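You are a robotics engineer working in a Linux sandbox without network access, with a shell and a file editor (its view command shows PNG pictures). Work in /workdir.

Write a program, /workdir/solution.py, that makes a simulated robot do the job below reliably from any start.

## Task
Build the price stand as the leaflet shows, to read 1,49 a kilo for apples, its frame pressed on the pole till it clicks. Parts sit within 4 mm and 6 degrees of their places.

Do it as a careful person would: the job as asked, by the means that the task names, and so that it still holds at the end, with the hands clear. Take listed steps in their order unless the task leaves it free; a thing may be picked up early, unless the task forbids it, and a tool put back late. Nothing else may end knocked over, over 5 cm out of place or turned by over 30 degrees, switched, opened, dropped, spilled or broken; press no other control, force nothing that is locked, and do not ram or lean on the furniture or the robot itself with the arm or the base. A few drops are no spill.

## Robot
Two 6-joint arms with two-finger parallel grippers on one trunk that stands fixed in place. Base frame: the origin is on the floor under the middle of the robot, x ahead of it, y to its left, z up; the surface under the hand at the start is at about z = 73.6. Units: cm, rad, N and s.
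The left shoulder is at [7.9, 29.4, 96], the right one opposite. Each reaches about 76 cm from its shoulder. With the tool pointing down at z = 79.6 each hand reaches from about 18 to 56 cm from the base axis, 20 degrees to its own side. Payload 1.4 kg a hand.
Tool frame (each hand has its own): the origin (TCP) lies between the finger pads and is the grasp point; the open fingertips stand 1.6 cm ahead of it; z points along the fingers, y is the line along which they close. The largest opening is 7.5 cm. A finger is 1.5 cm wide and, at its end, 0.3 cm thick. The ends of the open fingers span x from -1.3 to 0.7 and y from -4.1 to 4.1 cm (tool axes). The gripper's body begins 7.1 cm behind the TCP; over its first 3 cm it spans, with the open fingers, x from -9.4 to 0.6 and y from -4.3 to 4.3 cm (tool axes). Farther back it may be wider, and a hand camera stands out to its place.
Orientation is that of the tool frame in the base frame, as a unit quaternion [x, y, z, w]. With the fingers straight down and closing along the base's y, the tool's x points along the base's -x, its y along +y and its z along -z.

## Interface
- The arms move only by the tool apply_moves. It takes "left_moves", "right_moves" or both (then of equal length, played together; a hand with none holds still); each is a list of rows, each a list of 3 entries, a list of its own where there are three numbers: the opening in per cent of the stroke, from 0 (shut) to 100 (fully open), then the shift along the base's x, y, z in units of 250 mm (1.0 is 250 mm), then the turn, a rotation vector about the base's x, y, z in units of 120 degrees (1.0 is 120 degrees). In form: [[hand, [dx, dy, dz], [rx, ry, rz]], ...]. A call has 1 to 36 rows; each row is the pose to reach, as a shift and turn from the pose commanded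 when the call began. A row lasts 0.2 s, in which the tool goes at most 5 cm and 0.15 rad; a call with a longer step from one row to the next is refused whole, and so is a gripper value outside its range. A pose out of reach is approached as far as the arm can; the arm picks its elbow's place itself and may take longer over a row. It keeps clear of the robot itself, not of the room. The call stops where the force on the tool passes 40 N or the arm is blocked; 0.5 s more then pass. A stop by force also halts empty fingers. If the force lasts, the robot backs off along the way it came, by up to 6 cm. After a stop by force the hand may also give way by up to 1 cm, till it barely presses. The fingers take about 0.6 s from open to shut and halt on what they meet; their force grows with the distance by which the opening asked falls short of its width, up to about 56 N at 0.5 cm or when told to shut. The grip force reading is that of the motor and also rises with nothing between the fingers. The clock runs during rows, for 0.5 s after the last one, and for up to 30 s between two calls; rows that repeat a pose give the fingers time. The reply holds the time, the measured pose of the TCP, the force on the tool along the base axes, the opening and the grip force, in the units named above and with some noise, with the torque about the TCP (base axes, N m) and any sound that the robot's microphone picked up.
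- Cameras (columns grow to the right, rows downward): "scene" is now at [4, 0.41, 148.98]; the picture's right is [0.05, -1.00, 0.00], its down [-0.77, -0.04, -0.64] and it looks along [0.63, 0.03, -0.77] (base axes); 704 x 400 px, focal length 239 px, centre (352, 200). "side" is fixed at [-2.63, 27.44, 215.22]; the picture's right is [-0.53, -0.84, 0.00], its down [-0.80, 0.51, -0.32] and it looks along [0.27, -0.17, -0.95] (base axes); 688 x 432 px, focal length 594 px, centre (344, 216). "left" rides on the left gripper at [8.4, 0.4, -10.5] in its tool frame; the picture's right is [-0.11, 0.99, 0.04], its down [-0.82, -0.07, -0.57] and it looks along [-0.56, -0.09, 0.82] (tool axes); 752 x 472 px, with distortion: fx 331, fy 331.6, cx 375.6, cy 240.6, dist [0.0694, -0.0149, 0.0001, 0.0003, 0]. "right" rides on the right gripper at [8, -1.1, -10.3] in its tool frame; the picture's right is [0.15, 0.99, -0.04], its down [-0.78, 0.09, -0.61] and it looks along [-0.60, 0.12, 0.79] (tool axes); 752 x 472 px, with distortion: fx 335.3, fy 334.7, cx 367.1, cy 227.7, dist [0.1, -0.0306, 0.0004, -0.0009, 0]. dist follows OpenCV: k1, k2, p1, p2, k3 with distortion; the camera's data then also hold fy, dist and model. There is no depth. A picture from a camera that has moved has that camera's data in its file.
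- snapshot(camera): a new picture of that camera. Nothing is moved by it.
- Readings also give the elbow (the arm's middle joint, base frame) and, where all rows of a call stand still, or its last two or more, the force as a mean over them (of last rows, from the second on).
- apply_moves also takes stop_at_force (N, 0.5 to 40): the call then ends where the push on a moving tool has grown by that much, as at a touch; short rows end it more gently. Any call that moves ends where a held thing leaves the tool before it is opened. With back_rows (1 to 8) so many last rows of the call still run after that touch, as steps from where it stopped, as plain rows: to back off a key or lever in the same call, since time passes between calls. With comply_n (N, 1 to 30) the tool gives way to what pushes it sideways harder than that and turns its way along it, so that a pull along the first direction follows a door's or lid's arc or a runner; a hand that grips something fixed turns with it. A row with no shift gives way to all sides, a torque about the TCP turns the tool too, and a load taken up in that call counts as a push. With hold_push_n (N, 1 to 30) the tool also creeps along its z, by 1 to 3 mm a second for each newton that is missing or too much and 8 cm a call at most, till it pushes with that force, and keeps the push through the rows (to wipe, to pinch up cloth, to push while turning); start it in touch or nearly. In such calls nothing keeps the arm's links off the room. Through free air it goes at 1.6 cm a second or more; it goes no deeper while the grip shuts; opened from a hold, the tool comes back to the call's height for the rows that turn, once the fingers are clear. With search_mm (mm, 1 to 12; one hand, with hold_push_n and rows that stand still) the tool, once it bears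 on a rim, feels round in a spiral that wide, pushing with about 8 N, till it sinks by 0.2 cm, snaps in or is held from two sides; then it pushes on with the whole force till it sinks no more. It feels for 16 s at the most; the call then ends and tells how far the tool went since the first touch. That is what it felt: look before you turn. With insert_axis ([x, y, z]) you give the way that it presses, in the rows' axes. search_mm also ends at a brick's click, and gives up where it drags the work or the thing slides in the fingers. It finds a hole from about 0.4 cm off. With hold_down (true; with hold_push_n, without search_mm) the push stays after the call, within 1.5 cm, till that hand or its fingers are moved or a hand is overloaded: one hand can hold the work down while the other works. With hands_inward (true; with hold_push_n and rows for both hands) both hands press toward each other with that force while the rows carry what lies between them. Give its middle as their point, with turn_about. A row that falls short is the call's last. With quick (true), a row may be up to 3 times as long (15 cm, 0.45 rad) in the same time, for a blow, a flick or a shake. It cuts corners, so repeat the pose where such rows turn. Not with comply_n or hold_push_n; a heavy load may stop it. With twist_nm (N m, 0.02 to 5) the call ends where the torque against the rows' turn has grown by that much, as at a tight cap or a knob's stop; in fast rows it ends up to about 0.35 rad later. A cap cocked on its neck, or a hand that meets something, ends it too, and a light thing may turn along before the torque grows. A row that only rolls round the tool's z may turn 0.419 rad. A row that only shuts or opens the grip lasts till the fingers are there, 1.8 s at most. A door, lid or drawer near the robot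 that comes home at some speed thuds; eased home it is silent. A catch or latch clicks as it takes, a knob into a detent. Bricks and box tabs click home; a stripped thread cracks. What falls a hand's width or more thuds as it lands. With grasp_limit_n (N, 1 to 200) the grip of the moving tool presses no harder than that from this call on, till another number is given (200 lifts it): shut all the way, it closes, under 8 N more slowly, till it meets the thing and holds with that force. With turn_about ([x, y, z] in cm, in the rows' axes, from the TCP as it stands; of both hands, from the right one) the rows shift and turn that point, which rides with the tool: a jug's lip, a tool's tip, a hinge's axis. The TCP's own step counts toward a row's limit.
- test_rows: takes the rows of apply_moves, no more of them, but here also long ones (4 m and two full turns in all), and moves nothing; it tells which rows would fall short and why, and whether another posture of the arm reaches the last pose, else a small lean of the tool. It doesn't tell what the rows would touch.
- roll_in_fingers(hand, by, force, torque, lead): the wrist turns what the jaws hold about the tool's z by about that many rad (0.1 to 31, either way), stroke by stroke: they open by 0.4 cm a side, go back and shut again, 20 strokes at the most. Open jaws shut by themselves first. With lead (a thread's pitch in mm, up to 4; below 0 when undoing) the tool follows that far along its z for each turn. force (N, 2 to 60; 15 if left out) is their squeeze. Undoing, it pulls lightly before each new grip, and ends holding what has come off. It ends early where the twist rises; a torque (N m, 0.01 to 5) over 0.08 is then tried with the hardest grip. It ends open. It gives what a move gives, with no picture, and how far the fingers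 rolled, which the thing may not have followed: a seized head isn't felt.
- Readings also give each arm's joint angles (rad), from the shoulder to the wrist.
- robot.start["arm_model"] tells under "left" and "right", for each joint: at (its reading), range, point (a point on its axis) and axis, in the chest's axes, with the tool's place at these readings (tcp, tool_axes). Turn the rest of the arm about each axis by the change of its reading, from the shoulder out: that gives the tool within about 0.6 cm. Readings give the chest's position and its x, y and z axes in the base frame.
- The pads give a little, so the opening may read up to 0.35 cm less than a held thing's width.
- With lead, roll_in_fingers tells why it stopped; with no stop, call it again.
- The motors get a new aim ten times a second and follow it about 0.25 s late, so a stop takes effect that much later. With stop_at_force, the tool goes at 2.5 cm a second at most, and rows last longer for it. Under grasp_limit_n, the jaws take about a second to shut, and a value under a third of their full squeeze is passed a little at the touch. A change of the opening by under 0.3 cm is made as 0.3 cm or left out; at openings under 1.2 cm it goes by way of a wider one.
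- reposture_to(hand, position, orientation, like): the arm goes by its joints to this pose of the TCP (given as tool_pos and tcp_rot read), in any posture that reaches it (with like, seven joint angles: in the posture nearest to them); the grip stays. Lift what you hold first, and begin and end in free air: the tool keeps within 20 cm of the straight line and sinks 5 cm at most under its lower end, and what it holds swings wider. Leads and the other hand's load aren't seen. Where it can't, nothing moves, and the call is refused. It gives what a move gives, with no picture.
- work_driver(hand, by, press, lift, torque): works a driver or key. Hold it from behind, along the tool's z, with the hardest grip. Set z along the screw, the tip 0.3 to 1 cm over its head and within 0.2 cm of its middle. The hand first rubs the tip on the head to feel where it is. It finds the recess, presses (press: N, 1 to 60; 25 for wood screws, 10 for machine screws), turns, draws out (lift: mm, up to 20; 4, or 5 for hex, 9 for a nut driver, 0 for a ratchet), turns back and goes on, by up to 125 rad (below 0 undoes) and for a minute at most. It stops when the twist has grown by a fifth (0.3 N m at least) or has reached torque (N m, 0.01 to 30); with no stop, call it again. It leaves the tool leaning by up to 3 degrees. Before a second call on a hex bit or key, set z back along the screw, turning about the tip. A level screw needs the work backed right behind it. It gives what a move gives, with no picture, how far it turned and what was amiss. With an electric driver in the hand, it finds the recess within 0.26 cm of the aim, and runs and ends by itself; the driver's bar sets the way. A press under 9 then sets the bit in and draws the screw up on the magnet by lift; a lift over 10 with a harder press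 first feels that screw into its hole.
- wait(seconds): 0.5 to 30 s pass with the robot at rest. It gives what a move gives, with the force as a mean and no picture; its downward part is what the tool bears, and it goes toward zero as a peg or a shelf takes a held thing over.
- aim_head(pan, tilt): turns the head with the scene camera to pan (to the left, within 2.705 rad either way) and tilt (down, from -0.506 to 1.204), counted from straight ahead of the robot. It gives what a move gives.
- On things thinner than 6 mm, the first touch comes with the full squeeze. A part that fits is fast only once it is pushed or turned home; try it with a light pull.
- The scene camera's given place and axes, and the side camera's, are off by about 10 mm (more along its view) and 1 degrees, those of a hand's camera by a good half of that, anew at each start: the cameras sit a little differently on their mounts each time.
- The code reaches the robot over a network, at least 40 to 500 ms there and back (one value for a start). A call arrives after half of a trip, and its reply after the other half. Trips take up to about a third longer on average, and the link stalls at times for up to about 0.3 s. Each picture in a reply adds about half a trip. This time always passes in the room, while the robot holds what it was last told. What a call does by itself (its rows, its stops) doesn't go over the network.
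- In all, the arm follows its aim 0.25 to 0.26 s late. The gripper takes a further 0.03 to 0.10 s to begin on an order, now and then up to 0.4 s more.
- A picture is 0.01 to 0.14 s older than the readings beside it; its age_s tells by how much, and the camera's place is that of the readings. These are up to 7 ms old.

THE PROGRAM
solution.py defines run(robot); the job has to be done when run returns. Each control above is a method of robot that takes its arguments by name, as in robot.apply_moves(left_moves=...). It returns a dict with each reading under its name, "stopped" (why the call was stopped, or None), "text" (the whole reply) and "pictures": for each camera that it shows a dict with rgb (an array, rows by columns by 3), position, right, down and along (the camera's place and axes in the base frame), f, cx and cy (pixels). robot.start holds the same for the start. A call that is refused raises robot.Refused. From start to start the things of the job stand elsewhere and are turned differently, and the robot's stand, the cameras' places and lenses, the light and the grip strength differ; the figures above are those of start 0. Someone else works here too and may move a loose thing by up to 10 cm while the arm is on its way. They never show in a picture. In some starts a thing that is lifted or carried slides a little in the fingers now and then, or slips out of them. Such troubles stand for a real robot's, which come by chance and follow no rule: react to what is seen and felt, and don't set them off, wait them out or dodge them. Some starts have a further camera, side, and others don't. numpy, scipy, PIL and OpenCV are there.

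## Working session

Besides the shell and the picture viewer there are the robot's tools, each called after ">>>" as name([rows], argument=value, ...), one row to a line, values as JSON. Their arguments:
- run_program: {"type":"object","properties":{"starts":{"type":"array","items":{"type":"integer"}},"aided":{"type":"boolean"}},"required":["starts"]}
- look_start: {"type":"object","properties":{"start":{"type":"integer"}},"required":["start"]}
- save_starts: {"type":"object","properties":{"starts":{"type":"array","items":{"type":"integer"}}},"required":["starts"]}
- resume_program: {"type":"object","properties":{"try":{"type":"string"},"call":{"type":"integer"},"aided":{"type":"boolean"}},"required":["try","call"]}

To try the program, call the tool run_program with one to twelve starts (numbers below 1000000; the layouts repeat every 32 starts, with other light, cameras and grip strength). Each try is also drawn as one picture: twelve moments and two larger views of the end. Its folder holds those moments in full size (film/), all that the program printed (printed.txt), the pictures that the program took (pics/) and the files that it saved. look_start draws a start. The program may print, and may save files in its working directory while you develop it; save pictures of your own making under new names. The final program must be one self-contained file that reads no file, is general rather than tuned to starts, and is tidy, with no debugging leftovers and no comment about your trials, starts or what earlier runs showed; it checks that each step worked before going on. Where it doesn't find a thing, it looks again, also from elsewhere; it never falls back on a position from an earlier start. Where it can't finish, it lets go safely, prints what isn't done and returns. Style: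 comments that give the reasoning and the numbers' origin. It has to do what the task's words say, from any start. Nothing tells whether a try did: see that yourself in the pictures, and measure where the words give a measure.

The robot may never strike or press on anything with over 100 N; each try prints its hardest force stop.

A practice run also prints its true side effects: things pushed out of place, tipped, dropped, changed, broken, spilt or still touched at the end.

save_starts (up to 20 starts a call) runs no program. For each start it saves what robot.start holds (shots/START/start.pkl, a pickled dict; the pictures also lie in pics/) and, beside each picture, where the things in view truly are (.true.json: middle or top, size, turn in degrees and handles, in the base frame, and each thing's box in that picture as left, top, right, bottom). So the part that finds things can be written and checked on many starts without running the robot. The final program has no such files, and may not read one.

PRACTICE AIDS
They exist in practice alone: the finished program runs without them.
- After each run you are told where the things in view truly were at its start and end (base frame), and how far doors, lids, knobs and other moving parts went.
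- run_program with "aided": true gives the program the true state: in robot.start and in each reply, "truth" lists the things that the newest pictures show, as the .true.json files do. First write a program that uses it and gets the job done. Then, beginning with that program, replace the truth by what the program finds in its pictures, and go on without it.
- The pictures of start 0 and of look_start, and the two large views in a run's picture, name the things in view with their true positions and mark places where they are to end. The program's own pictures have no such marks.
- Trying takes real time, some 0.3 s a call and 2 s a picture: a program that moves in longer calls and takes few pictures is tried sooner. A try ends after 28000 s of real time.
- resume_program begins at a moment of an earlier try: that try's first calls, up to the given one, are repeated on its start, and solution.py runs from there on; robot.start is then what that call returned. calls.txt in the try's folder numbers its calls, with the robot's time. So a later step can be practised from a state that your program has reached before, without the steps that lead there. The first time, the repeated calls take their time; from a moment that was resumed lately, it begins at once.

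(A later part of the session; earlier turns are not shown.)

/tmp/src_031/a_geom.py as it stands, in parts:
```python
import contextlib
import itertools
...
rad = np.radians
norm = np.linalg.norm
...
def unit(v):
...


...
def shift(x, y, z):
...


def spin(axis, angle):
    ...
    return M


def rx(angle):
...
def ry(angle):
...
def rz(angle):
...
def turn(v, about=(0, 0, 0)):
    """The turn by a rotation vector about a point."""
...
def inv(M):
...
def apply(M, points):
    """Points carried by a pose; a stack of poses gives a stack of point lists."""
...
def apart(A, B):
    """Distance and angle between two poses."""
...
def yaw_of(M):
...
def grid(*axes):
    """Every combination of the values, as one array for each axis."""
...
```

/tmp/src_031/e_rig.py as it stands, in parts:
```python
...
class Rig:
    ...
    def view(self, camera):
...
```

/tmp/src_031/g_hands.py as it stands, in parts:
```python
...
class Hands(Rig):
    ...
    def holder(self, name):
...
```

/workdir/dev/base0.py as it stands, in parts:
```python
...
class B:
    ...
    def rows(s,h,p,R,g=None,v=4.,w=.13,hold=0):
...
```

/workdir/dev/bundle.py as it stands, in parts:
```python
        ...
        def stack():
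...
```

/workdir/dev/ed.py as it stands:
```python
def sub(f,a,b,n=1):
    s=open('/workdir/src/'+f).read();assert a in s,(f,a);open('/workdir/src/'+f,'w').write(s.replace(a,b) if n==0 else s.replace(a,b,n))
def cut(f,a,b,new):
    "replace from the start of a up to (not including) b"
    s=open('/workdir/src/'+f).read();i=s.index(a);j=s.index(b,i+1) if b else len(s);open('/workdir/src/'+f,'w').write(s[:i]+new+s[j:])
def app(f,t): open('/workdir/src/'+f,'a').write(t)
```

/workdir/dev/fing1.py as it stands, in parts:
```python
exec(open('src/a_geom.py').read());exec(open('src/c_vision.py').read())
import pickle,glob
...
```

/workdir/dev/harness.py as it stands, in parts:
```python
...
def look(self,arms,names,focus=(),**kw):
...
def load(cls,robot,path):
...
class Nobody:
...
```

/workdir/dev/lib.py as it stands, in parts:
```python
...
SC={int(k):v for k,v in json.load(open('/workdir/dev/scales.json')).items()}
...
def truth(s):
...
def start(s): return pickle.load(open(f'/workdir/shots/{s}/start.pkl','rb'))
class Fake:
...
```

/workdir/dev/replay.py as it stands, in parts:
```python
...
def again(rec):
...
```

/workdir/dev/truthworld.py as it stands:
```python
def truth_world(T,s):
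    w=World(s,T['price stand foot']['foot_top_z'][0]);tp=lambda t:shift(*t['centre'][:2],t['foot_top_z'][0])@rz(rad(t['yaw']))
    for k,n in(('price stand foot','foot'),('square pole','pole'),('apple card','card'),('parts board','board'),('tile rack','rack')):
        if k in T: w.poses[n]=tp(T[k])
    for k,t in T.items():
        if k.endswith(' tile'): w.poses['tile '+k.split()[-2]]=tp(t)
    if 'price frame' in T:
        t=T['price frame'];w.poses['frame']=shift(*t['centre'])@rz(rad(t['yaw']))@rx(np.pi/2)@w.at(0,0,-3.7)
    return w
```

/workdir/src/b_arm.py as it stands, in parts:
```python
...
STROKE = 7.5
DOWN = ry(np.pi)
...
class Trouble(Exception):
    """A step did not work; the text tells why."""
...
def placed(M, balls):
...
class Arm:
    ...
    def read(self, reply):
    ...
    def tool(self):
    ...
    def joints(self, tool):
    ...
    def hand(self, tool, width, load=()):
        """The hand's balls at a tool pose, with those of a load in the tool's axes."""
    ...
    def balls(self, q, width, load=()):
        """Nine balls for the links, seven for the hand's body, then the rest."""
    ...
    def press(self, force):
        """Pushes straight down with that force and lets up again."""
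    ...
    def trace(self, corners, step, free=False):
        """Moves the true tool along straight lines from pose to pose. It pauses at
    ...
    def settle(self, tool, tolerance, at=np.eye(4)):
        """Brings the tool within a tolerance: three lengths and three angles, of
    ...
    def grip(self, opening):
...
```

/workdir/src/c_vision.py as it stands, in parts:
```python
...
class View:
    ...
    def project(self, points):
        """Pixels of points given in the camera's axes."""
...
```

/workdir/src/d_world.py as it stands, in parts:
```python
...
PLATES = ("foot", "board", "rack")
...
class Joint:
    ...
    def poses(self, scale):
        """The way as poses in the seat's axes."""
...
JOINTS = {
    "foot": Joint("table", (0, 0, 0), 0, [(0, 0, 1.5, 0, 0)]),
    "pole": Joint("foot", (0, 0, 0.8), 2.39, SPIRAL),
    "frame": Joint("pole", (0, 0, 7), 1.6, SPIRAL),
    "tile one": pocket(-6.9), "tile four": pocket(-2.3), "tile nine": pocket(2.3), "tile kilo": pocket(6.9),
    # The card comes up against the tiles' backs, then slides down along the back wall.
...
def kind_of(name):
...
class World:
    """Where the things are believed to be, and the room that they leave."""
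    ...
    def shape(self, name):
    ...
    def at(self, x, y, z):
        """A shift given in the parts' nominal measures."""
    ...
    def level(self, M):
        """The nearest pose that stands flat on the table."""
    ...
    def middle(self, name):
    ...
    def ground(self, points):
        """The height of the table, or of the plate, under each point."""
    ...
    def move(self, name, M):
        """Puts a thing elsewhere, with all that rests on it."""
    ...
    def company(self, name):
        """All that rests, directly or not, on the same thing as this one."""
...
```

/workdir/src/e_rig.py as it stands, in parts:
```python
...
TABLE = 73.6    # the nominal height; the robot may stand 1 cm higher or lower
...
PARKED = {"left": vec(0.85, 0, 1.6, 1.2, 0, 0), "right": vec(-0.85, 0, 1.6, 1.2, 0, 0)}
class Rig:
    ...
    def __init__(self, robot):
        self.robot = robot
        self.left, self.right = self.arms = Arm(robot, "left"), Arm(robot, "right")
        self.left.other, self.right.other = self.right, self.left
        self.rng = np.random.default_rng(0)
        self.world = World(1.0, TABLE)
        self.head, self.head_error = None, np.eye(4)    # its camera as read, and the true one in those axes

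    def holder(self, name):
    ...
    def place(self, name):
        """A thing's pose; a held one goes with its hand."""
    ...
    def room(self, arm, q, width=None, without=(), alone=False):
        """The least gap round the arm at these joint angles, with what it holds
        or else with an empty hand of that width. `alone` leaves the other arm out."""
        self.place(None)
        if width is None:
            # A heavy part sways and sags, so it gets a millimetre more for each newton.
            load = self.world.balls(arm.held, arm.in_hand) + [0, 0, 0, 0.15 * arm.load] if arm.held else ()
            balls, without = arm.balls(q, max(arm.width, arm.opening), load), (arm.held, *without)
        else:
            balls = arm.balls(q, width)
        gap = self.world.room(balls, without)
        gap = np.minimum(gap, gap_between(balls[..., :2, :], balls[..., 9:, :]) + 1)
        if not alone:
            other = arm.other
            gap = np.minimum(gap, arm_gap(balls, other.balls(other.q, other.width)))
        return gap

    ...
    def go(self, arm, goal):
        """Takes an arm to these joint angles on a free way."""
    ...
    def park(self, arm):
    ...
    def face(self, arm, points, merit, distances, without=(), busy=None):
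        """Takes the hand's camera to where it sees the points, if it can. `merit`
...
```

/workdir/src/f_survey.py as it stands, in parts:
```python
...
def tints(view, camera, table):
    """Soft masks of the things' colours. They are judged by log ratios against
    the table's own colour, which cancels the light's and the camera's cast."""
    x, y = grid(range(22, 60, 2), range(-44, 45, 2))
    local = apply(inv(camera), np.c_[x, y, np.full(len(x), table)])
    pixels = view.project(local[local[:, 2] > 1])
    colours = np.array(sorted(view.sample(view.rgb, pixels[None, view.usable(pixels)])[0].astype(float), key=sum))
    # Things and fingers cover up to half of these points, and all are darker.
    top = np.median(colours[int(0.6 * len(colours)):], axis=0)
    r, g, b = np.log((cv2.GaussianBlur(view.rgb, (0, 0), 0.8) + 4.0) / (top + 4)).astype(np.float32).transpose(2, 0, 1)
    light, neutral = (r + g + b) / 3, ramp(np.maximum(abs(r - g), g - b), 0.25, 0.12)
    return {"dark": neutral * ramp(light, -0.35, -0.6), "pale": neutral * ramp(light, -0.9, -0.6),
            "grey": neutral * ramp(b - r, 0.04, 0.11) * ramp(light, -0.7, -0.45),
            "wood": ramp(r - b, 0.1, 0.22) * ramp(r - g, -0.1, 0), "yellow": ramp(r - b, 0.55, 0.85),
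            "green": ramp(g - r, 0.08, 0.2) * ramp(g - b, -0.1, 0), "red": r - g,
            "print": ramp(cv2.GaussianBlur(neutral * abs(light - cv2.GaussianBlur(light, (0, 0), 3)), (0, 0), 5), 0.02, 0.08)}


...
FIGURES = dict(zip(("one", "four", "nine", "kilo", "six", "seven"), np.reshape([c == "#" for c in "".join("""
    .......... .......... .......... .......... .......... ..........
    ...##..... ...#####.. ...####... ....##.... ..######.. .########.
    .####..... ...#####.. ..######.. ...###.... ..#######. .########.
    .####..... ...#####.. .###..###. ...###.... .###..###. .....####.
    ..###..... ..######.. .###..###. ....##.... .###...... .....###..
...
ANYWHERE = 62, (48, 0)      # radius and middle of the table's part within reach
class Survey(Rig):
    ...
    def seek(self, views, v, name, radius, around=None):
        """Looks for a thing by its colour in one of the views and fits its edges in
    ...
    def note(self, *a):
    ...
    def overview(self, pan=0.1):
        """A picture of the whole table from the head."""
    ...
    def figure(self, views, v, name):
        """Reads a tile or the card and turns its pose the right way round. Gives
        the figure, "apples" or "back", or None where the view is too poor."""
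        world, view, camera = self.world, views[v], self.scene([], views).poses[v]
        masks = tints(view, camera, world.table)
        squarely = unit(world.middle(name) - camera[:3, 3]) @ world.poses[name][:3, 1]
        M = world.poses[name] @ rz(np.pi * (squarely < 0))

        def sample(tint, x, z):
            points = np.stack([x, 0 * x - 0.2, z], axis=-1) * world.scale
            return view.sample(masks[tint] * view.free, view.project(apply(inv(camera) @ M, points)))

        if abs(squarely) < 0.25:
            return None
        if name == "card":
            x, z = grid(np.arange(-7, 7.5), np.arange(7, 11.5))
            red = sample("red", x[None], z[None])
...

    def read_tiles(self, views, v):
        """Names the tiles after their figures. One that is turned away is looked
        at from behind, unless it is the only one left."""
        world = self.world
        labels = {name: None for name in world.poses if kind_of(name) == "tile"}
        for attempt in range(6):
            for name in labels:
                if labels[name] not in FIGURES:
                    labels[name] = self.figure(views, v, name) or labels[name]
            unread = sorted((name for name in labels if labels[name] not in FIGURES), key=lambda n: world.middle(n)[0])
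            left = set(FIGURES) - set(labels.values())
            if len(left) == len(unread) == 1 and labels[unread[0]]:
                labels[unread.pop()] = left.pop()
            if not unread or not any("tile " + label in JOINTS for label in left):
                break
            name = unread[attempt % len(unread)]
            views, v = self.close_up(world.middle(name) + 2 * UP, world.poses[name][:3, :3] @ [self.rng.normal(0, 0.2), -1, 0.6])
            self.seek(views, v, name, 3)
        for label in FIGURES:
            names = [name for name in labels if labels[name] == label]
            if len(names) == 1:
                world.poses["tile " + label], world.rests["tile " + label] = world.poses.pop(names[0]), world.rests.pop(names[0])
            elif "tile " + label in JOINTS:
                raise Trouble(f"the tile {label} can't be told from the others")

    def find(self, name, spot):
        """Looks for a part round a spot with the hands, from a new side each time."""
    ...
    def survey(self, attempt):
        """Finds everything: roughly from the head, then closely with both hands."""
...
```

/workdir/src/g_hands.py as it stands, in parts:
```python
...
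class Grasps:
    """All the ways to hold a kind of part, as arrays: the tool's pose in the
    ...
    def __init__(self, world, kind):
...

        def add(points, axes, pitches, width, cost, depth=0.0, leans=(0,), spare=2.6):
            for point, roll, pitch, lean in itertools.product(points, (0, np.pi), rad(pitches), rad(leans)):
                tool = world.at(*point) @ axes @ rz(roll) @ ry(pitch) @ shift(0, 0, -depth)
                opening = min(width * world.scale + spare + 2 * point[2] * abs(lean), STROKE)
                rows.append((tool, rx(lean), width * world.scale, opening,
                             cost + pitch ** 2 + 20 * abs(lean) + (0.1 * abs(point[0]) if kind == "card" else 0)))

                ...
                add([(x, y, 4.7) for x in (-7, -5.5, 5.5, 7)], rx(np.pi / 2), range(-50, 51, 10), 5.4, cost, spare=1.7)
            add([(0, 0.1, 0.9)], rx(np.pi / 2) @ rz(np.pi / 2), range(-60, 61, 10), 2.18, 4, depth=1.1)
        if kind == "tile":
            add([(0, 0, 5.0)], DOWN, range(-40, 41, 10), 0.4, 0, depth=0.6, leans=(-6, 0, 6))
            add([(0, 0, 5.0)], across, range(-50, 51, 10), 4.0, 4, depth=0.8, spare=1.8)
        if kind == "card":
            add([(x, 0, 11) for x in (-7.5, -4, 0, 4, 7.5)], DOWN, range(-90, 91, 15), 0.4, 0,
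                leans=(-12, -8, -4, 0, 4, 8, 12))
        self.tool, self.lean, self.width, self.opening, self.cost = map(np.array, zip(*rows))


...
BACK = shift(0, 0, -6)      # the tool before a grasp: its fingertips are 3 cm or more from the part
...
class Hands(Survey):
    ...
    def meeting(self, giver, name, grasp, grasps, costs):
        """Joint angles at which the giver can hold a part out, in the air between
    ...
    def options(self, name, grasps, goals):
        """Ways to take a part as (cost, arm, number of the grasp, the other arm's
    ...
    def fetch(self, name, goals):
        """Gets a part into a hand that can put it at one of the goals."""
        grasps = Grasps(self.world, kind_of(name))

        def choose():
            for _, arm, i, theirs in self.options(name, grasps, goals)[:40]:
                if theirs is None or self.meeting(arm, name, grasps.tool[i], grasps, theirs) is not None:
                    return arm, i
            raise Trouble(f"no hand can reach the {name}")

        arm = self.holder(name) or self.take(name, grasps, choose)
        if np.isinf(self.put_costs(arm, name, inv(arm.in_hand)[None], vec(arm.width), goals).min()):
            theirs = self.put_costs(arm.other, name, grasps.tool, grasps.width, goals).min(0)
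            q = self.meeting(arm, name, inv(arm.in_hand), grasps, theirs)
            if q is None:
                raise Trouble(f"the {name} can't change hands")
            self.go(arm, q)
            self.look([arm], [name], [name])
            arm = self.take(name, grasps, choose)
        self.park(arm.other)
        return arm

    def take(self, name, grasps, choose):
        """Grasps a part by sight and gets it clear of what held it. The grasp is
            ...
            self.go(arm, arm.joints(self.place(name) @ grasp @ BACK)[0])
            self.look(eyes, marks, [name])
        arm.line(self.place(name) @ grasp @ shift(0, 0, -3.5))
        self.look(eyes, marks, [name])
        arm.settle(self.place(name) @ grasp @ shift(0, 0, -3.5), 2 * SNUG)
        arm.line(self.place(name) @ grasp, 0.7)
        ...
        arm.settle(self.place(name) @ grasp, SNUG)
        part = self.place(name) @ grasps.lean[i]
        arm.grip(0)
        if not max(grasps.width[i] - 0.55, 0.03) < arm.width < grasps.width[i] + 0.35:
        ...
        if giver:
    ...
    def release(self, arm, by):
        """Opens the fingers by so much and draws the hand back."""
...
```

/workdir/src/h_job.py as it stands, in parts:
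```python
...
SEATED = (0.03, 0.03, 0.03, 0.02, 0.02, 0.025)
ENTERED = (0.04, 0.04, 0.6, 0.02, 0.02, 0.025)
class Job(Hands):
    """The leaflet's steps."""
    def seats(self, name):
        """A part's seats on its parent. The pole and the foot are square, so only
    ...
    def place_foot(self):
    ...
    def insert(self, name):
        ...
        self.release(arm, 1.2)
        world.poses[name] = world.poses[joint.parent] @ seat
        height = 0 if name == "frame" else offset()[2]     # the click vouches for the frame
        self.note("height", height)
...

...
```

View /workdir/pics/m.png

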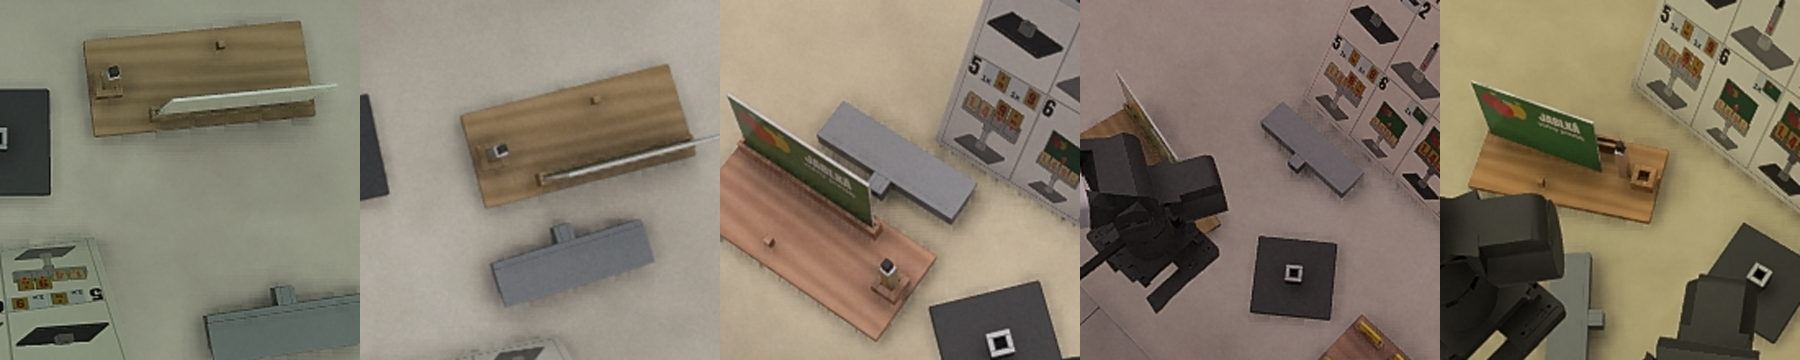

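```bash
cd /workdir && cat > dev/feas3.py <<'E'
exec(open('dev/lib.py').read())
def job(s):
    g=Job(Fake(start(s)));T=truth(s);w=g.world=truth_world(T,SC[s])
    if 'leaflet' in T: t=T['leaflet'];w.poses['leaflet']=shift(*t['centre'][:2],w.table)@rz(rad(t['yaw']))@shift(0,-4.6,0)@rx(rad(-19))
    for n in list(w.poses): w.settle(n,w.poses[n])
    for b in g.arms: b.q=PARKED[b.side].copy()
    return g
if __name__=='__main__':
  for s,n in((11,'frame'),(12,'frame'),(16,'frame'),(24,'frame'),(19,'pole')):
    g=job(s);w=g.world;w.poses['foot']=shift(33,-3,w.table)@rz(-.8)
    if n=='frame': w.poses['pole']=w.poses['foot']@w.at(0,0,.8)
    G=Grasps(w,n);a=g.left;tools=w.poses[n]@G.lean@G.tool;S=[];R=[]
    for way in (tools,tools@BACK,shift(0,0,3)@tools):
        q,sl=a.joints(way);S.append(sl);R.append(g.room(a,q,G.opening,alone=True))
    S,R=np.array(S),np.array(R);m=np.minimum(S.min(0),3*R.min(0))
    for i in np.argsort(-m)[:4]: print(s,n,G.tool[i][:3,3],'z',tools[i][:3,2],'x',tools[i][:3,0],'slack',S[:,i],'room',R[:,i])
E
python3 dev/feas3.py; python3 - <<'E'
exec(open('/workdir/dev/replay.py').read())
g=load(Job,Nobody(),'/workdir/runs/039_start139/state_before_frame.pkl');w=g.world
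print({n:(w.middle(n).round(1).tolist(),int(np.degrees(yaw_of(M))),M[2,1].round(1)) for n,M in w.poses.items() if 'tile' not in n})
E
```

```text
11 frame [-0.    0.94  0.16] z [ 0.64  0.03 -0.77] x [-0.76 -0.04 -0.64] slack [1.02 4.51 0.85] room [0.29 0.32 1.74]
11 frame [-0.    0.8   0.03] z [ 0.76  0.04 -0.64] x [-0.64 -0.03 -0.77] slack [4.66 9.18 4.64] room [-0.42 -0.81  1.7 ]
11 frame [-0.    1.05  0.32] z [ 0.5   0.03 -0.87] x [-0.86 -0.05 -0.5 ] slack [-3.09 -0.68 -3.35] room [0.38 1.48 1.83]
11 frame [-0.    1.13  0.49] z [ 0.34  0.02 -0.94] x [-0.94 -0.05 -0.34] slack [-7.45 -6.12 -7.75] room [-1.03 -1.3  -1.29]
12 frame [-0.    1.14  0.54] z [ 0.34  0.01 -0.94] x [-0.94 -0.03 -0.34] slack [0.63 1.87 0.31] room [-0.06  0.98  0.01]
12 frame [-0.    1.05  0.37] z [ 0.5   0.02 -0.87] x [-0.87 -0.03 -0.5 ] slack [4.93 7.23 4.66] room [-0.76 -1.05 -0.53]
12 frame [-0.    1.19  0.73] z [ 0.17  0.01 -0.98] x [-0.98 -0.03 -0.17] slack [-3.76 -3.52 -4.08] room [-0.48 -0.13 -0.65]
12 frame [-7.15  1.02  4.8 ] z [ 0.03 -0.77 -0.64] x [-0.02  0.64 -0.77] slack [-6.19 -6.74 -6.32] room [-1.15 -1.59 -1.15]
16 frame [-7.58  1.08  5.09] z [-0.02 -0.34 -0.94] x [-0.05 -0.94  0.34] slack [ 0.47 -0.13  0.29] room [0.58 2.02 1.5 ]
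16 frame [-7.58  1.52  5.09] z [-0.02 -0.34 -0.94] x [-0.05 -0.94  0.34] slack [ 0.46 -0.2   0.25] room [0.58 1.97 1.89]
16 frame [-7.58  1.08  5.09] z [-0.03 -0.5  -0.87] x [ 0.05  0.86 -0.5 ] slack [ 0.46 -0.21  0.13] room [0.58 2.06 1.56]
16 frame [-7.58  1.52  5.09] z [-0.03 -0.64 -0.77] x [ 0.04  0.76 -0.64] slack [ 0.62 -0.26  0.33] room [0.2  1.97 2.03]
24 frame [-0.    0.94  0.19] z [ 0.64  0.02 -0.77] x [-0.77 -0.03 -0.64] slack [ 8.15 11.56  8.01] room [0.31 4.37 1.73]
24 frame [-0.    1.05  0.34] z [ 0.5   0.02 -0.87] x [-0.87 -0.03 -0.5 ] slack [4.15 6.48 3.9 ] room [0.1  4.4  1.79]
24 frame [-0.    1.13  0.52] z [ 0.34  0.01 -0.94] x [-0.94 -0.03 -0.34] slack [-0.12  1.16 -0.42] room [-0.08  4.47  1.82]
24 frame [-0.    0.81  0.05] z [ 0.77  0.03 -0.64] x [-0.64 -0.02 -0.77] slack [11.68 16.11 11.71] room [-0.32  1.65  1.69]
19 pole [0.   0.   5.36] z [ 0. -0. -1.] x [ 0.44 -0.9   0.  ] slack [-1.05 -1.05 -1.05] room [0.59 1.63 1.23]
19 pole [0.   0.   5.36] z [ 0.64  0.31 -0.71] x [-0.64 -0.31 -0.71] slack [12.16 14.23 11.65] room [-0.41  2.49  0.14]
19 pole [0.   0.   5.36] z [ 0.23  0.11 -0.97] x [-0.87 -0.42 -0.26] slack [1.97 1.82 1.35] room [-0.64  0.62 -0.22]
19 pole [0.   0.   5.36] z [ 0.78  0.38 -0.5 ] x [-0.45 -0.22 -0.87] slack [16.44 16.13 16.21] room [-0.76  2.24  0.14]
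{'foot': ([28.5, 3.5, 75.5], 134, np.float64(-0.0)), 'board': ([46.0, 25.0, 75.5], -88, np.float64(-0.0)), 'rack': ([43.1, -24.3, 75.3], -77, np.float64(-0.0)), 'card': ([50.3, 28.2, 80.8], -87, np.float64(-0.0)), 'pole': ([28.5, 3.6, 78.8], -135, np.float64(0.0)), 'leaflet': ([70.1, -9.4, 87.2], -87, np.float64(-0.3)), 'frame': ([74.6, 32.0, 75.0], 92, np.float64(1.0))}
```

```bash
cd /workdir && cat > /tmp/a.py <<'E'
__name__='x';exec(open('dev/feas3.py').read())
for s in(11,12,16):
    g=job(s);w=g.world;w.poses['foot']=shift(33,-3,w.table)@rz(-.8);w.poses['pole']=w.poses['foot']@w.at(0,0,.8);a=g.left
    for lim,ll in((0,0),(10,0),(20,0),(30,0),(0,10),(20,10)):
        pz,py,p,sk,ln,roll=grid([.5,.9,1.3],[.1,.5],rad(np.arange(-70,71,2.5)),rad(np.unique([-lim,0,lim])),rad(np.unique([-ll,0,ll])),[0,np.pi])
        tools=w.poses['frame']@w.at(0*pz,py,pz)@ry(sk)@rz(ln)@rx(np.pi/2)@rz(np.pi/2)@rz(roll)@ry(p)@shift(0,0,-1.1)
        q,sl=a.joints(tools);r=g.room(a,q,4.0*np.ones(len(q)),alone=True,without=['frame']);r2=w.room(a.balls(q,4.8),only=['frame'])
        i=np.argmax(np.minimum(np.minimum(sl/4,r),r2+.3));b=a.balls(q[i],4.0);gaps=w.room(b[:,None]);k=np.argsort(gaps)[:3]
        print(s,lim,ll,'pz %.1f py %.1f p %.0f sk %.0f ln %.0f roll %.0f slack %.1f room %.2f own %.2f'%(pz[i],py[i],*np.degrees([p[i],sk[i],ln[i],roll[i]]),sl[i],r[i],r2[i]),k,gaps[k],'card',w.room(b[:,None],only=['card']).argmin(),w.room(b,only=['card']).round(2))
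E
python3 /tmp/a.py
```

```text
11 0 0 pz 0.5 py 0.5 p -45 sk 0 ln 0 roll 180 slack 3.3 room 0.92 own 0.76 [18 37 17] [0.76 0.76 0.76] card 14 3.54
11 10 0 pz 0.5 py 0.5 p -45 sk 0 ln 0 roll 180 slack 3.3 room 0.92 own 0.76 [18 37 17] [0.76 0.76 0.76] card 14 3.54
11 20 0 pz 0.5 py 0.5 p -45 sk 0 ln 0 roll 180 slack 3.3 room 0.92 own 0.76 [18 37 17] [0.76 0.76 0.76] card 14 3.54
11 30 0 pz 0.5 py 0.5 p -45 sk 0 ln 0 roll 180 slack 3.3 room 0.92 own 0.76 [18 37 17] [0.76 0.76 0.76] card 14 3.54
11 0 10 pz 0.5 py 0.5 p -45 sk 0 ln 0 roll 180 slack 3.3 room 0.92 own 0.76 [18 37 17] [0.76 0.76 0.76] card 14 3.54
11 20 10 pz 0.5 py 0.5 p -45 sk 0 ln 0 roll 180 slack 3.3 room 0.92 own 0.76 [18 37 17] [0.76 0.76 0.76] card 14 3.54
12 0 0 pz 0.9 py 0.5 p -22 sk 0 ln 0 roll 180 slack 1.7 room 0.41 own 0.15 [19 38 15] [0.15 0.15 0.41] card 15 0.41
12 10 0 pz 0.9 py 0.5 p -22 sk 0 ln 0 roll 180 slack 1.7 room 0.41 own 0.15 [19 38 15] [0.15 0.15 0.41] card 15 0.41
12 20 0 pz 0.9 py 0.5 p -22 sk 0 ln 0 roll 180 slack 1.7 room 0.41 own 0.15 [19 38 15] [0.15 0.15 0.41] card 15 0.41
12 30 0 pz 0.9 py 0.5 p -22 sk 0 ln 0 roll 180 slack 1.7 room 0.41 own 0.15 [19 38 15] [0.15 0.15 0.41] card 15 0.41
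12 0 10 pz 0.5 py 0.5 p -20 sk 0 ln -10 roll 180 slack 1.6 room 0.50 own 0.35 [19 15 37] [0.35 0.5  0.6 ] card 15 0.5
12 20 10 pz 0.5 py 0.5 p -20 sk 0 ln -10 roll 180 slack 1.6 room 0.50 own 0.35 [19 15 37] [0.35 0.5  0.6 ] card 15 0.5
16 0 0 pz 0.5 py 0.5 p -12 sk 0 ln 0 roll 180 slack 5.8 room 0.40 own 0.36 [19 38 11] [0.36 0.36 0.4 ] card 11 0.4
16 10 0 pz 0.5 py 0.5 p -12 sk 0 ln 0 roll 180 slack 5.8 room 0.40 own 0.36 [19 38 11] [0.36 0.36 0.4 ] card 11 0.4
16 20 0 pz 0.5 py 0.5 p -12 sk 0 ln 0 roll 180 slack 5.8 room 0.40 own 0.36 [19 38 11] [0.36 0.36 0.4 ] card 11 0.4
16 30 0 pz 0.5 py 0.5 p -12 sk 0 ln 0 roll 180 slack 5.8 room 0.40 own 0.36 [19 38 11] [0.36 0.36 0.4 ] card 11 0.4
16 0 10 pz 0.5 py 0.5 p -12 sk 0 ln 10 roll 180 slack 5.4 room 0.44 own 0.33 [38 11 19] [0.33 0.44 0.52] card 11 0.44
16 20 10 pz 0.5 py 0.5 p -12 sk 0 ln 10 roll 180 slack 5.4 room 0.44 own 0.33 [38 11 19] [0.33 0.44 0.52] card 11 0.44
```

```bash
cd /workdir && cat > /tmp/e.py <<'E'
exec(open('/workdir/dev/ed.py').read())
cut('g_hands.py','        def add(points','        self.tool, self.lean','''        def add(points, axes, pitches, width, cost, depth=0.0, leans=(0,), about=0, spare=2.6):
            for point, roll, pitch, lean in itertools.product(points, (0, np.pi), rad(pitches), rad(leans)):
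                tool = world.at(*point) @ axes @ rz(roll) @ ry(pitch) @ shift(0, 0, -depth)
                opening = width * world.scale + spare + 2 * norm(apply(spin(about, lean), point) - point)
                rows.append((tool, spin(about, lean), width * world.scale, min(opening, STROKE),
                             cost + pitch ** 2 + 20 * abs(lean) + (0.1 * abs(point[0]) if kind == "card" else 0)))

        across, behind, before = rz(np.pi / 2) @ DOWN, rx(np.pi / 2) @ rz(np.pi / 2), rx(-np.pi / 2) @ rz(np.pi / 2)
        if kind == "foot":
            for axes in (DOWN, across):
                add([(0, 0, 2.3)], axes, range(-50, 51, 10), 2.594, 0, depth=0.6)
        if kind == "pole":
            for axes in (DOWN, across):
                add([(0, 0, 5.8)], axes, range(-90, 91, 15), 1.4, 0, leans=(-12, 0, 12), about=2)
            for axes in rz(np.arange(4) * np.pi / 2) @ behind:      # with the very tips, if it lies
                add([(0, 0, 2), (0, 0, 5.8)], axes, range(-45, 46, 15), 1.4, 5, depth=1.3)
        if kind == "frame":
            # By its faces over the socket, to mount it; across its height or by
            # the socket, to lift it off the table.
            add([(0, -0.07, 5.3)], DOWN, range(-20, 21, 10), 2.02, 0)
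            for y, cost in ((1.0, 1), (1.4, 2)):
                add([(x, y, 4.7) for x in (-7, -5.5, 5.5, 7)], rx(np.pi / 2), range(-50, 51, 10), 5.4, cost, spare=1.7)
            add([(0, 0.1, 0.9)], behind, range(-60, 61, 10), 2.18, 4, depth=1.1)
            add([(0, 0.45, 0.6)], behind, range(-54, 55, 3), 2.18, 5, depth=1.1, leans=(-12, 0, 12), about=1)
            add([(0, -0.2, 0.8)], before, range(-60, 61, 10), 2.18, 4, depth=1.1)
        if kind == "tile":
            add([(0, 0, 5.0)], DOWN, range(-40, 41, 10), 0.4, 0, depth=0.6, leans=(-6, 0, 6))
            add([(0, 0, 5.0)], across, range(-50, 51, 10), 4.0, 4, depth=0.8, spare=1.8)
            for axes in (behind, before):       # by its edges, if it lies
                add([(0, 0, 1.5)], axes, range(-30, 31, 10), 4.0, 6, depth=1.8, spare=1.8)
        if kind == "card":
            add([(x, 0, 11) for x in (-7.5, -4, 0, 4, 7.5)], DOWN, range(-90, 91, 15), 0.4, 0,
                leans=(-12, -8, -4, 0, 4, 8, 12))
''')
sub('g_hands.py','''        part = self.place(name) @ grasps.lean[i]
''','''        part, tips = self.place(name) @ grasps.lean[i], apply(self.place(name) @ grasp, [0, 0, 1.57])
        if kind_of(name) == "tile" and tips[2] < self.world.ground(tips) + 0.8:
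            arm.press(3)    # a flat tile's edges are only reached with the tips on the ground
''')
sub('e_rig.py','''        gap = self.world.room(balls, without)
''','''        balls[..., :16, 3] -= self.daring
        gap = self.world.room(balls, without)
''')
sub('e_rig.py','''        self.world = World(1.0, TABLE)
''','''        self.world = World(1.0, TABLE)
        self.daring = 0     # how much of the spare in the arms' balls is given up
''')
sub('g_hands.py','''            for _, arm, i, theirs in self.options(name, grasps, goals)[:40]:
                if theirs is None or self.meeting(arm, name, grasps.tool[i], grasps, theirs) is not None:
                    return arm, i
''','''            for self.daring in (0, 0.5, 1):
                for _, arm, i, theirs in self.options(name, grasps, goals)[:40]:
                    if theirs is None or self.meeting(arm, name, grasps.tool[i], grasps, theirs) is not None:
                        return arm, i
''')
E
python3 /tmp/e.py; cat > /tmp/a.py <<'E'
__name__='x';exec(open('dev/feas3.py').read())
for s,n in((11,'frame'),(12,'frame'),(16,'frame'),(24,'frame'),(19,'pole')):
    g=job(s);w=g.world;g.station=w.poses['foot']=shift(33,-3,w.table)@rz(-.8)
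    if n=='frame': w.poses['pole']=w.poses['foot']@w.at(0,0,.8)
    G=Grasps(w,n);goals=w.poses[JOINTS[n].parent]@g.seats(n)
    for g.daring in(0,.5):
        t=time.time();o=g.options(n,G,goals);print(s,len(G.tool),len(o),'%.1fs'%(time.time()-t),end=' ')
        for c,a,i,t in o[:2]:
            tool=w.poses[n]@G.lean[i]@G.tool[i];q,sl=a.joints(tool)
            print('| %.1f'%c,a.side,tool[:3,2],tool[0,0].round(1),'lean %.0f slack %.1f room %.1f'%(np.degrees(apart(G.lean[i],np.eye(4))[1]),sl,g.room(a,q,G.opening[i])),t is None or ('meet',g.meeting(a,n,G.tool[i],G,t) is not None),end='')
        print()
E
python3 /tmp/a.py
```

```text
11 460 5 0.0s | 13.0 left [ 0.64  0.03 -0.77] -0.8 lean 0 slack 1.0 room 0.3 ('meet', True)| 14.0 left [ 0.63  0.03 -0.78] -0.8 lean 0 slack 0.9 room 0.7 ('meet', True)
11 460 9 0.0s | 13.0 left [ 0.64  0.03 -0.77] -0.8 lean 0 slack 1.0 room 0.3 ('meet', True)| 13.2 left [ 0.67  0.04 -0.74] -0.7 lean 0 slack 2.1 room 0.7 ('meet', True)
12 460 1 0.0s | 13.3 left [ 0.36  0.01 -0.93] -0.9 lean 0 slack 1.3 room 0.3 ('meet', True)
12 460 1 0.0s | 13.3 left [ 0.36  0.01 -0.93] -0.9 lean 0 slack 1.3 room 0.3 ('meet', True)
16 460 1 0.0s | 13.0 left [ 0.21 -0.01 -0.98] -1.0 lean 0 slack 5.5 room 0.2 ('meet', True)
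16 460 2 0.0s | 13.0 left [ 0.21 -0.01 -0.98] -1.0 lean 0 slack 5.5 room 0.2 ('meet', True)| 13.6 left [ 0.16 -0.01 -0.99] -1.0 lean 0 slack 4.2 room 0.2 ('meet', True)
24 460 24 0.0s | 11.9 left [ 0.64  0.02 -0.77] -0.8 lean 0 slack 8.2 room 0.3 ('meet', True)| 12.1 left [ 0.63  0.02 -0.78] -0.8 lean 0 slack 8.1 room 0.7 ('meet', True)
24 460 28 0.0s | 11.9 left [ 0.64  0.02 -0.77] -0.8 lean 0 slack 8.2 room 0.3 ('meet', True)| 12.1 left [ 0.63  0.02 -0.78] -0.8 lean 0 slack 8.1 room 0.7 ('meet', True)
19 268 6 0.1s | 7.3 left [ 0.16 -0.2  -0.97] -0.6 lean 12 slack 1.8 room 0.5 True| 8.0 left [ 0.68  0.53 -0.5 ] -0.4 lean 12 slack 13.7 room 0.4 True
19 268 12 0.1s | 6.7 left [ 0.31 -0.39 -0.87] -0.5 lean 12 slack 6.3 room 0.6 True| 7.3 left [ 0.16 -0.2  -0.97] -0.6 lean 12 slack 1.8 room 1.0 True
```

```bash
cd /workdir && cat > /tmp/e.py <<'E'
exec(open('/workdir/dev/ed.py').read())
sub('g_hands.py','add([(0, 0.45, 0.6)], behind','add([(0, 0.45, 0.7), (0, 0.4, 0.2)], behind')
E
python3 /tmp/e.py; python3 /tmp/a.py | head -8
```

```text
11 682 3 0.0s | 13.0 left [ 0.64  0.03 -0.77] -0.8 lean 0 slack 1.0 room 0.3 ('meet', True)| 13.5 left [ 0.63  0.03 -0.78] -0.8 lean 0 slack 0.8 room 0.6 ('meet', True)
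11 682 8 0.0s | 12.9 left [ 0.67  0.04 -0.74] -0.7 lean 0 slack 2.0 room 0.6 ('meet', True)| 13.0 left [ 0.64  0.03 -0.77] -0.8 lean 0 slack 1.0 room 0.3 ('meet', True)
12 682 4 0.0s | 13.8 left [ 0.36  0.01 -0.93] -0.9 lean 0 slack 1.2 room 0.2 ('meet', True)| 15.4 left [ 0.31  0.01 -0.95] -1.0 lean 0 slack 0.4 room 0.4 ('meet', True)
12 682 5 0.0s | 13.8 left [ 0.36  0.01 -0.93] -0.9 lean 0 slack 1.2 room 0.2 ('meet', True)| 14.8 left [ 0.31  0.01 -0.95] -1.0 lean 0 slack 0.4 room 0.6 ('meet', True)
16 682 4 0.0s | 12.6 left [ 0.16 -0.01 -0.99] -1.0 lean 0 slack 4.6 room 0.3 ('meet', True)| 13.6 left [ 0.21 -0.01 -0.98] -1.0 lean 0 slack 5.9 room 0.2 ('meet', True)
16 682 5 0.0s | 12.0 left [ 0.16 -0.01 -0.99] -1.0 lean 0 slack 4.6 room 0.6 ('meet', True)| 12.9 left [ 0.21 -0.01 -0.98] -1.0 lean 0 slack 5.9 room 0.7 ('meet', True)
24 682 39 0.0s | 11.9 left [ 0.64  0.02 -0.77] -0.8 lean 0 slack 8.2 room 0.3 ('meet', True)| 11.9 left [ 0.54  0.02 -0.84] -0.8 lean 0 slack 6.0 room 0.9 ('meet', True)
24 682 44 0.0s | 11.9 left [ 0.64  0.02 -0.77] -0.8 lean 0 slack 8.2 room 0.3 ('meet', True)| 11.9 left [ 0.54  0.02 -0.84] -0.8 lean 0 slack 6.0 room 0.9 ('meet', True)
```

```bash
cd /workdir && cat > /tmp/e.py <<'E'
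exec(open('/workdir/dev/ed.py').read())
cut('f_survey.py','        def sample(tint, x, z):','    def read_tiles','''        ways = [M] + [M @ turn([0, np.pi, 0], world.shape(name).middle)] * int(M[2, 2] < 0.5)     # lying, it has no up

        def sample(tint, way, x, z):
            points = np.stack(np.atleast_2d(x, 0 * x - 0.2, z), axis=-1) * world.scale
            return view.sample(masks[tint] * view.free, view.project(apply(inv(camera) @ way, points)))

        if abs(squarely) < 0.25:
            return None
        if name == "card":
            red = sample("red", M, *grid(np.arange(-7, 7.5), np.arange(7, 11.5)))
            label = "apples" if np.percentile(red, 90) > max(np.median(red) + 0.4, 0.1) else "back"
        else:
            z, x = grid(5.15 - 0.3 * np.arange(12), 0.25 * np.arange(-4.5, 5))
            dx, dz = grid(*[np.linspace(-0.3, 0.3, 7)] * 2)
            reds = [sample("red", way, x + dx[:, None], z + dz[:, None]) for way in ways]
            # Print varies by over 0.15, and the right figure correlates by over 0.8.
            # A back only has a small dark mark near its top.
            if np.median(reds[0].std(1)) < 0.08:
                least, spot = 0, grid(np.arange(-1, 1, 0.1), np.arange(3.6, 5.2, 0.1))
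                readings = [(np.ptp(sample("light", way, *spot)), "back", k) for k, way in enumerate(ways)]
            else:
                least, labels = 0.72, [label for label in FIGURES if label in name] or FIGURES
                readings = [(np.corrcoef(FIGURES[label], red)[0, 1:].max(), label, k)
                            for k, red in enumerate(reds) for label in labels]
            (second, _, _), (best, label, k) = sorted([(-1, "", 0)] + readings)[-2:]
            if best < max(least, second + 0.1) or sample("yellow", M, x, z).mean() < 0.85:
                return None
            M = ways[k]
        world.poses[name] = M @ rz(np.pi * (label == "back"))
        return label

''')
sub('f_survey.py','''(squarely < 0))

''','''(squarely < 0))
''')
sub('f_survey.py','"red": r - g,','"red": r - g, "light": light,')
sub('g_hands.py','''            if q is None:
                raise Trouble(f"the {name} can't change hands")
            self.go(arm, q)
            self.look([arm], [name], [name])
            arm = self.take(name, grasps, choose)
''','''            if q is not None:
                self.go(arm, q)
                self.look([arm], [name], [name])
                arm = self.take(name, grasps, choose)
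''')
cut('h_job.py','''        world.poses[name] = world.poses[joint.parent] @ seat
''',None,'''        self.verify(eyes, [name])

    def verify(self, eyes, names):
        """Looks whether parts that were let go sit on their seats."""
        world = self.world
        for name in names:
            parent, _, seat = world.rests[name]
            world.move(name, world.poses[parent] @ seat)
            # The click vouches for the frame's height.
            world.rests[name] = (parent, SEATED if name == "frame" else ENTERED, seat)
        self.look(eyes, world.company("foot"), names)
        for name in names:
            parent, _, seat = world.rests[name]
            height = (inv(world.poses[parent] @ seat) @ world.poses[name])[2, 3]
            self.note("height", height)
            if height > 0.35:
                raise Trouble(f"the {name} sits {height:.1f} cm too high")
            world.rests[name] = (parent, SEATED, seat)

    def inspect(self, names):
        """With the hands clear, looks at the stand from its front. Gives those of
        the parts that are not on their seats."""
        world, amiss = self.world, []
        points = apply(world.poses["foot"] @ rz(yaw_of(self.station) - yaw_of(world.poses["foot"])),
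                       np.transpose(grid([-9, 0, 9], [0], [5, 14, 23])))
        front = unit(apply(world.poses["frame"] if world.rests["frame"][0] == "pole" else self.station, [0, -90, 40]) - points.mean(0))
        arm = next((arm for arm in self.arms[::-1] if self.face(arm, points, lambda u: 3 * u @ front, (26, 31, 36), world.company("foot"))), None)
        if arm is None:
            raise Trouble("no hand gets to look at the stand")
        for name in names:
            try:
                self.verify([arm], [name])
            except Trouble as trouble:
                print("Check:", trouble)
                amiss.append(name)
        return amiss

    def withdraw(self):
        """Takes both arms away from the things, an empty hand along its fingers
        and a full one upward, and notes a part that has left its hand."""
        for arm in self.arms:
            if arm.held:
                arm.grip(0)
                if arm.width < 0.6 * arm.firm - 0.02:
                    self.world.settle(arm.held, self.world.level(self.place(arm.held)))
                    arm.held, arm.load = None, 0
        for arm in 2 * sorted(self.arms, key=lambda arm: bool(arm.held)):       # one may be in the other's way
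            with contextlib.suppress(Trouble):
                if self.room(arm, arm.q) < 2:
                    arm.trace([shift(0, 0, 5) @ arm.tool if arm.held else arm.tool @ shift(0, 0, -5)], 0.6)
            with contextlib.suppress(Trouble):
                self.park(arm)

    def recover(self, name):
        """After a trouble: stands back and sees where things are now. Tells whether
        the part is in its place after all."""
        self.withdraw()
        views = self.overview()
        for plate in PLATES:
            if not self.holder(plate):
                self.seek(views, "scene", plate, 14) or self.seek(views, "scene", plate, *ANYWHERE)
        if self.holder(name) or name in ("foot", "check"):
            return False
        if self.world.rests[name][2] is not None and not self.inspect([name]):
            return True
        self.seek(views, "scene", name, 25)
        self.find(name, self.world.middle(name))
        return False

    def put_down(self, arm):
        """Leaves what a hand holds on a free spot of the table, as low as it can."""
        world, name = self.world, arm.held
        x, y, yaw, pitch = grid(range(26, 50, 4), range(-44, 45, 4), rad(range(0, 360, 45)), rad([-45, 0, 45]))
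        tools = shift(x, y, 0) @ rz(yaw) @ DOWN @ ry(pitch)
        heights = placed(tools, world.balls(name, arm.in_hand))[..., 2]
        tools[:, 2, 3] = world.table + 4 - np.minimum(heights.min(1), -2)
        q, slack = arm.joints(tools)
        i = np.argmax(np.minimum(np.minimum(self.room(arm, q), slack), 2.5) - 0.1 * np.ptp(heights, axis=1))
        self.go(arm, q[i])
        arm.trace([shift(0, 0, -4) @ tools[i]], 0.5)
        self.release(arm, 3)
        self.park(arm)

    def step(self, name, attempt):
        """Does one step. Gives the steps that turn out to need doing again."""
        self.daring = 0.5 * min(attempt, 2)
        if name == "survey":
            self.withdraw()
            self.survey(attempt)
        elif attempt and self.recover(name):
            pass
        elif name == "foot":
            self.place_foot()
        elif name == "check":
            self.withdraw()
            amiss = self.inspect(list(JOINTS)[3:])
            return amiss + ["check"] * bool(amiss)
        else:
            self.insert(name)
        return []

    def build(self):
        steps, attempts = ["survey", *JOINTS, "check"], collections.Counter()
        while steps and attempts[steps[0]] < 5:
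            name = steps[0]
            self.note("=====", name)
            try:
                steps = self.step(name, attempts[name]) + steps[1:]
            except (Trouble, self.robot.Refused) as trouble:
                print(f"Trouble with the {name}: {trouble}")
            attempts[name] += 1
        print("Not done: " + ", ".join(steps) if steps else "The price stand is built.")
        for arm in self.arms:
            with contextlib.suppress(Trouble, self.robot.Refused):
                self.withdraw()
                if arm.held:
                    self.put_down(arm)


def run(robot):
    Job(robot).build()
''')
sub('a_geom.py','import contextlib','import collections\nimport contextlib')
E
python3 /tmp/e.py; dev/build.sh dev/harness.py dev/quiet.py
```

```text
2118 solution.py
```

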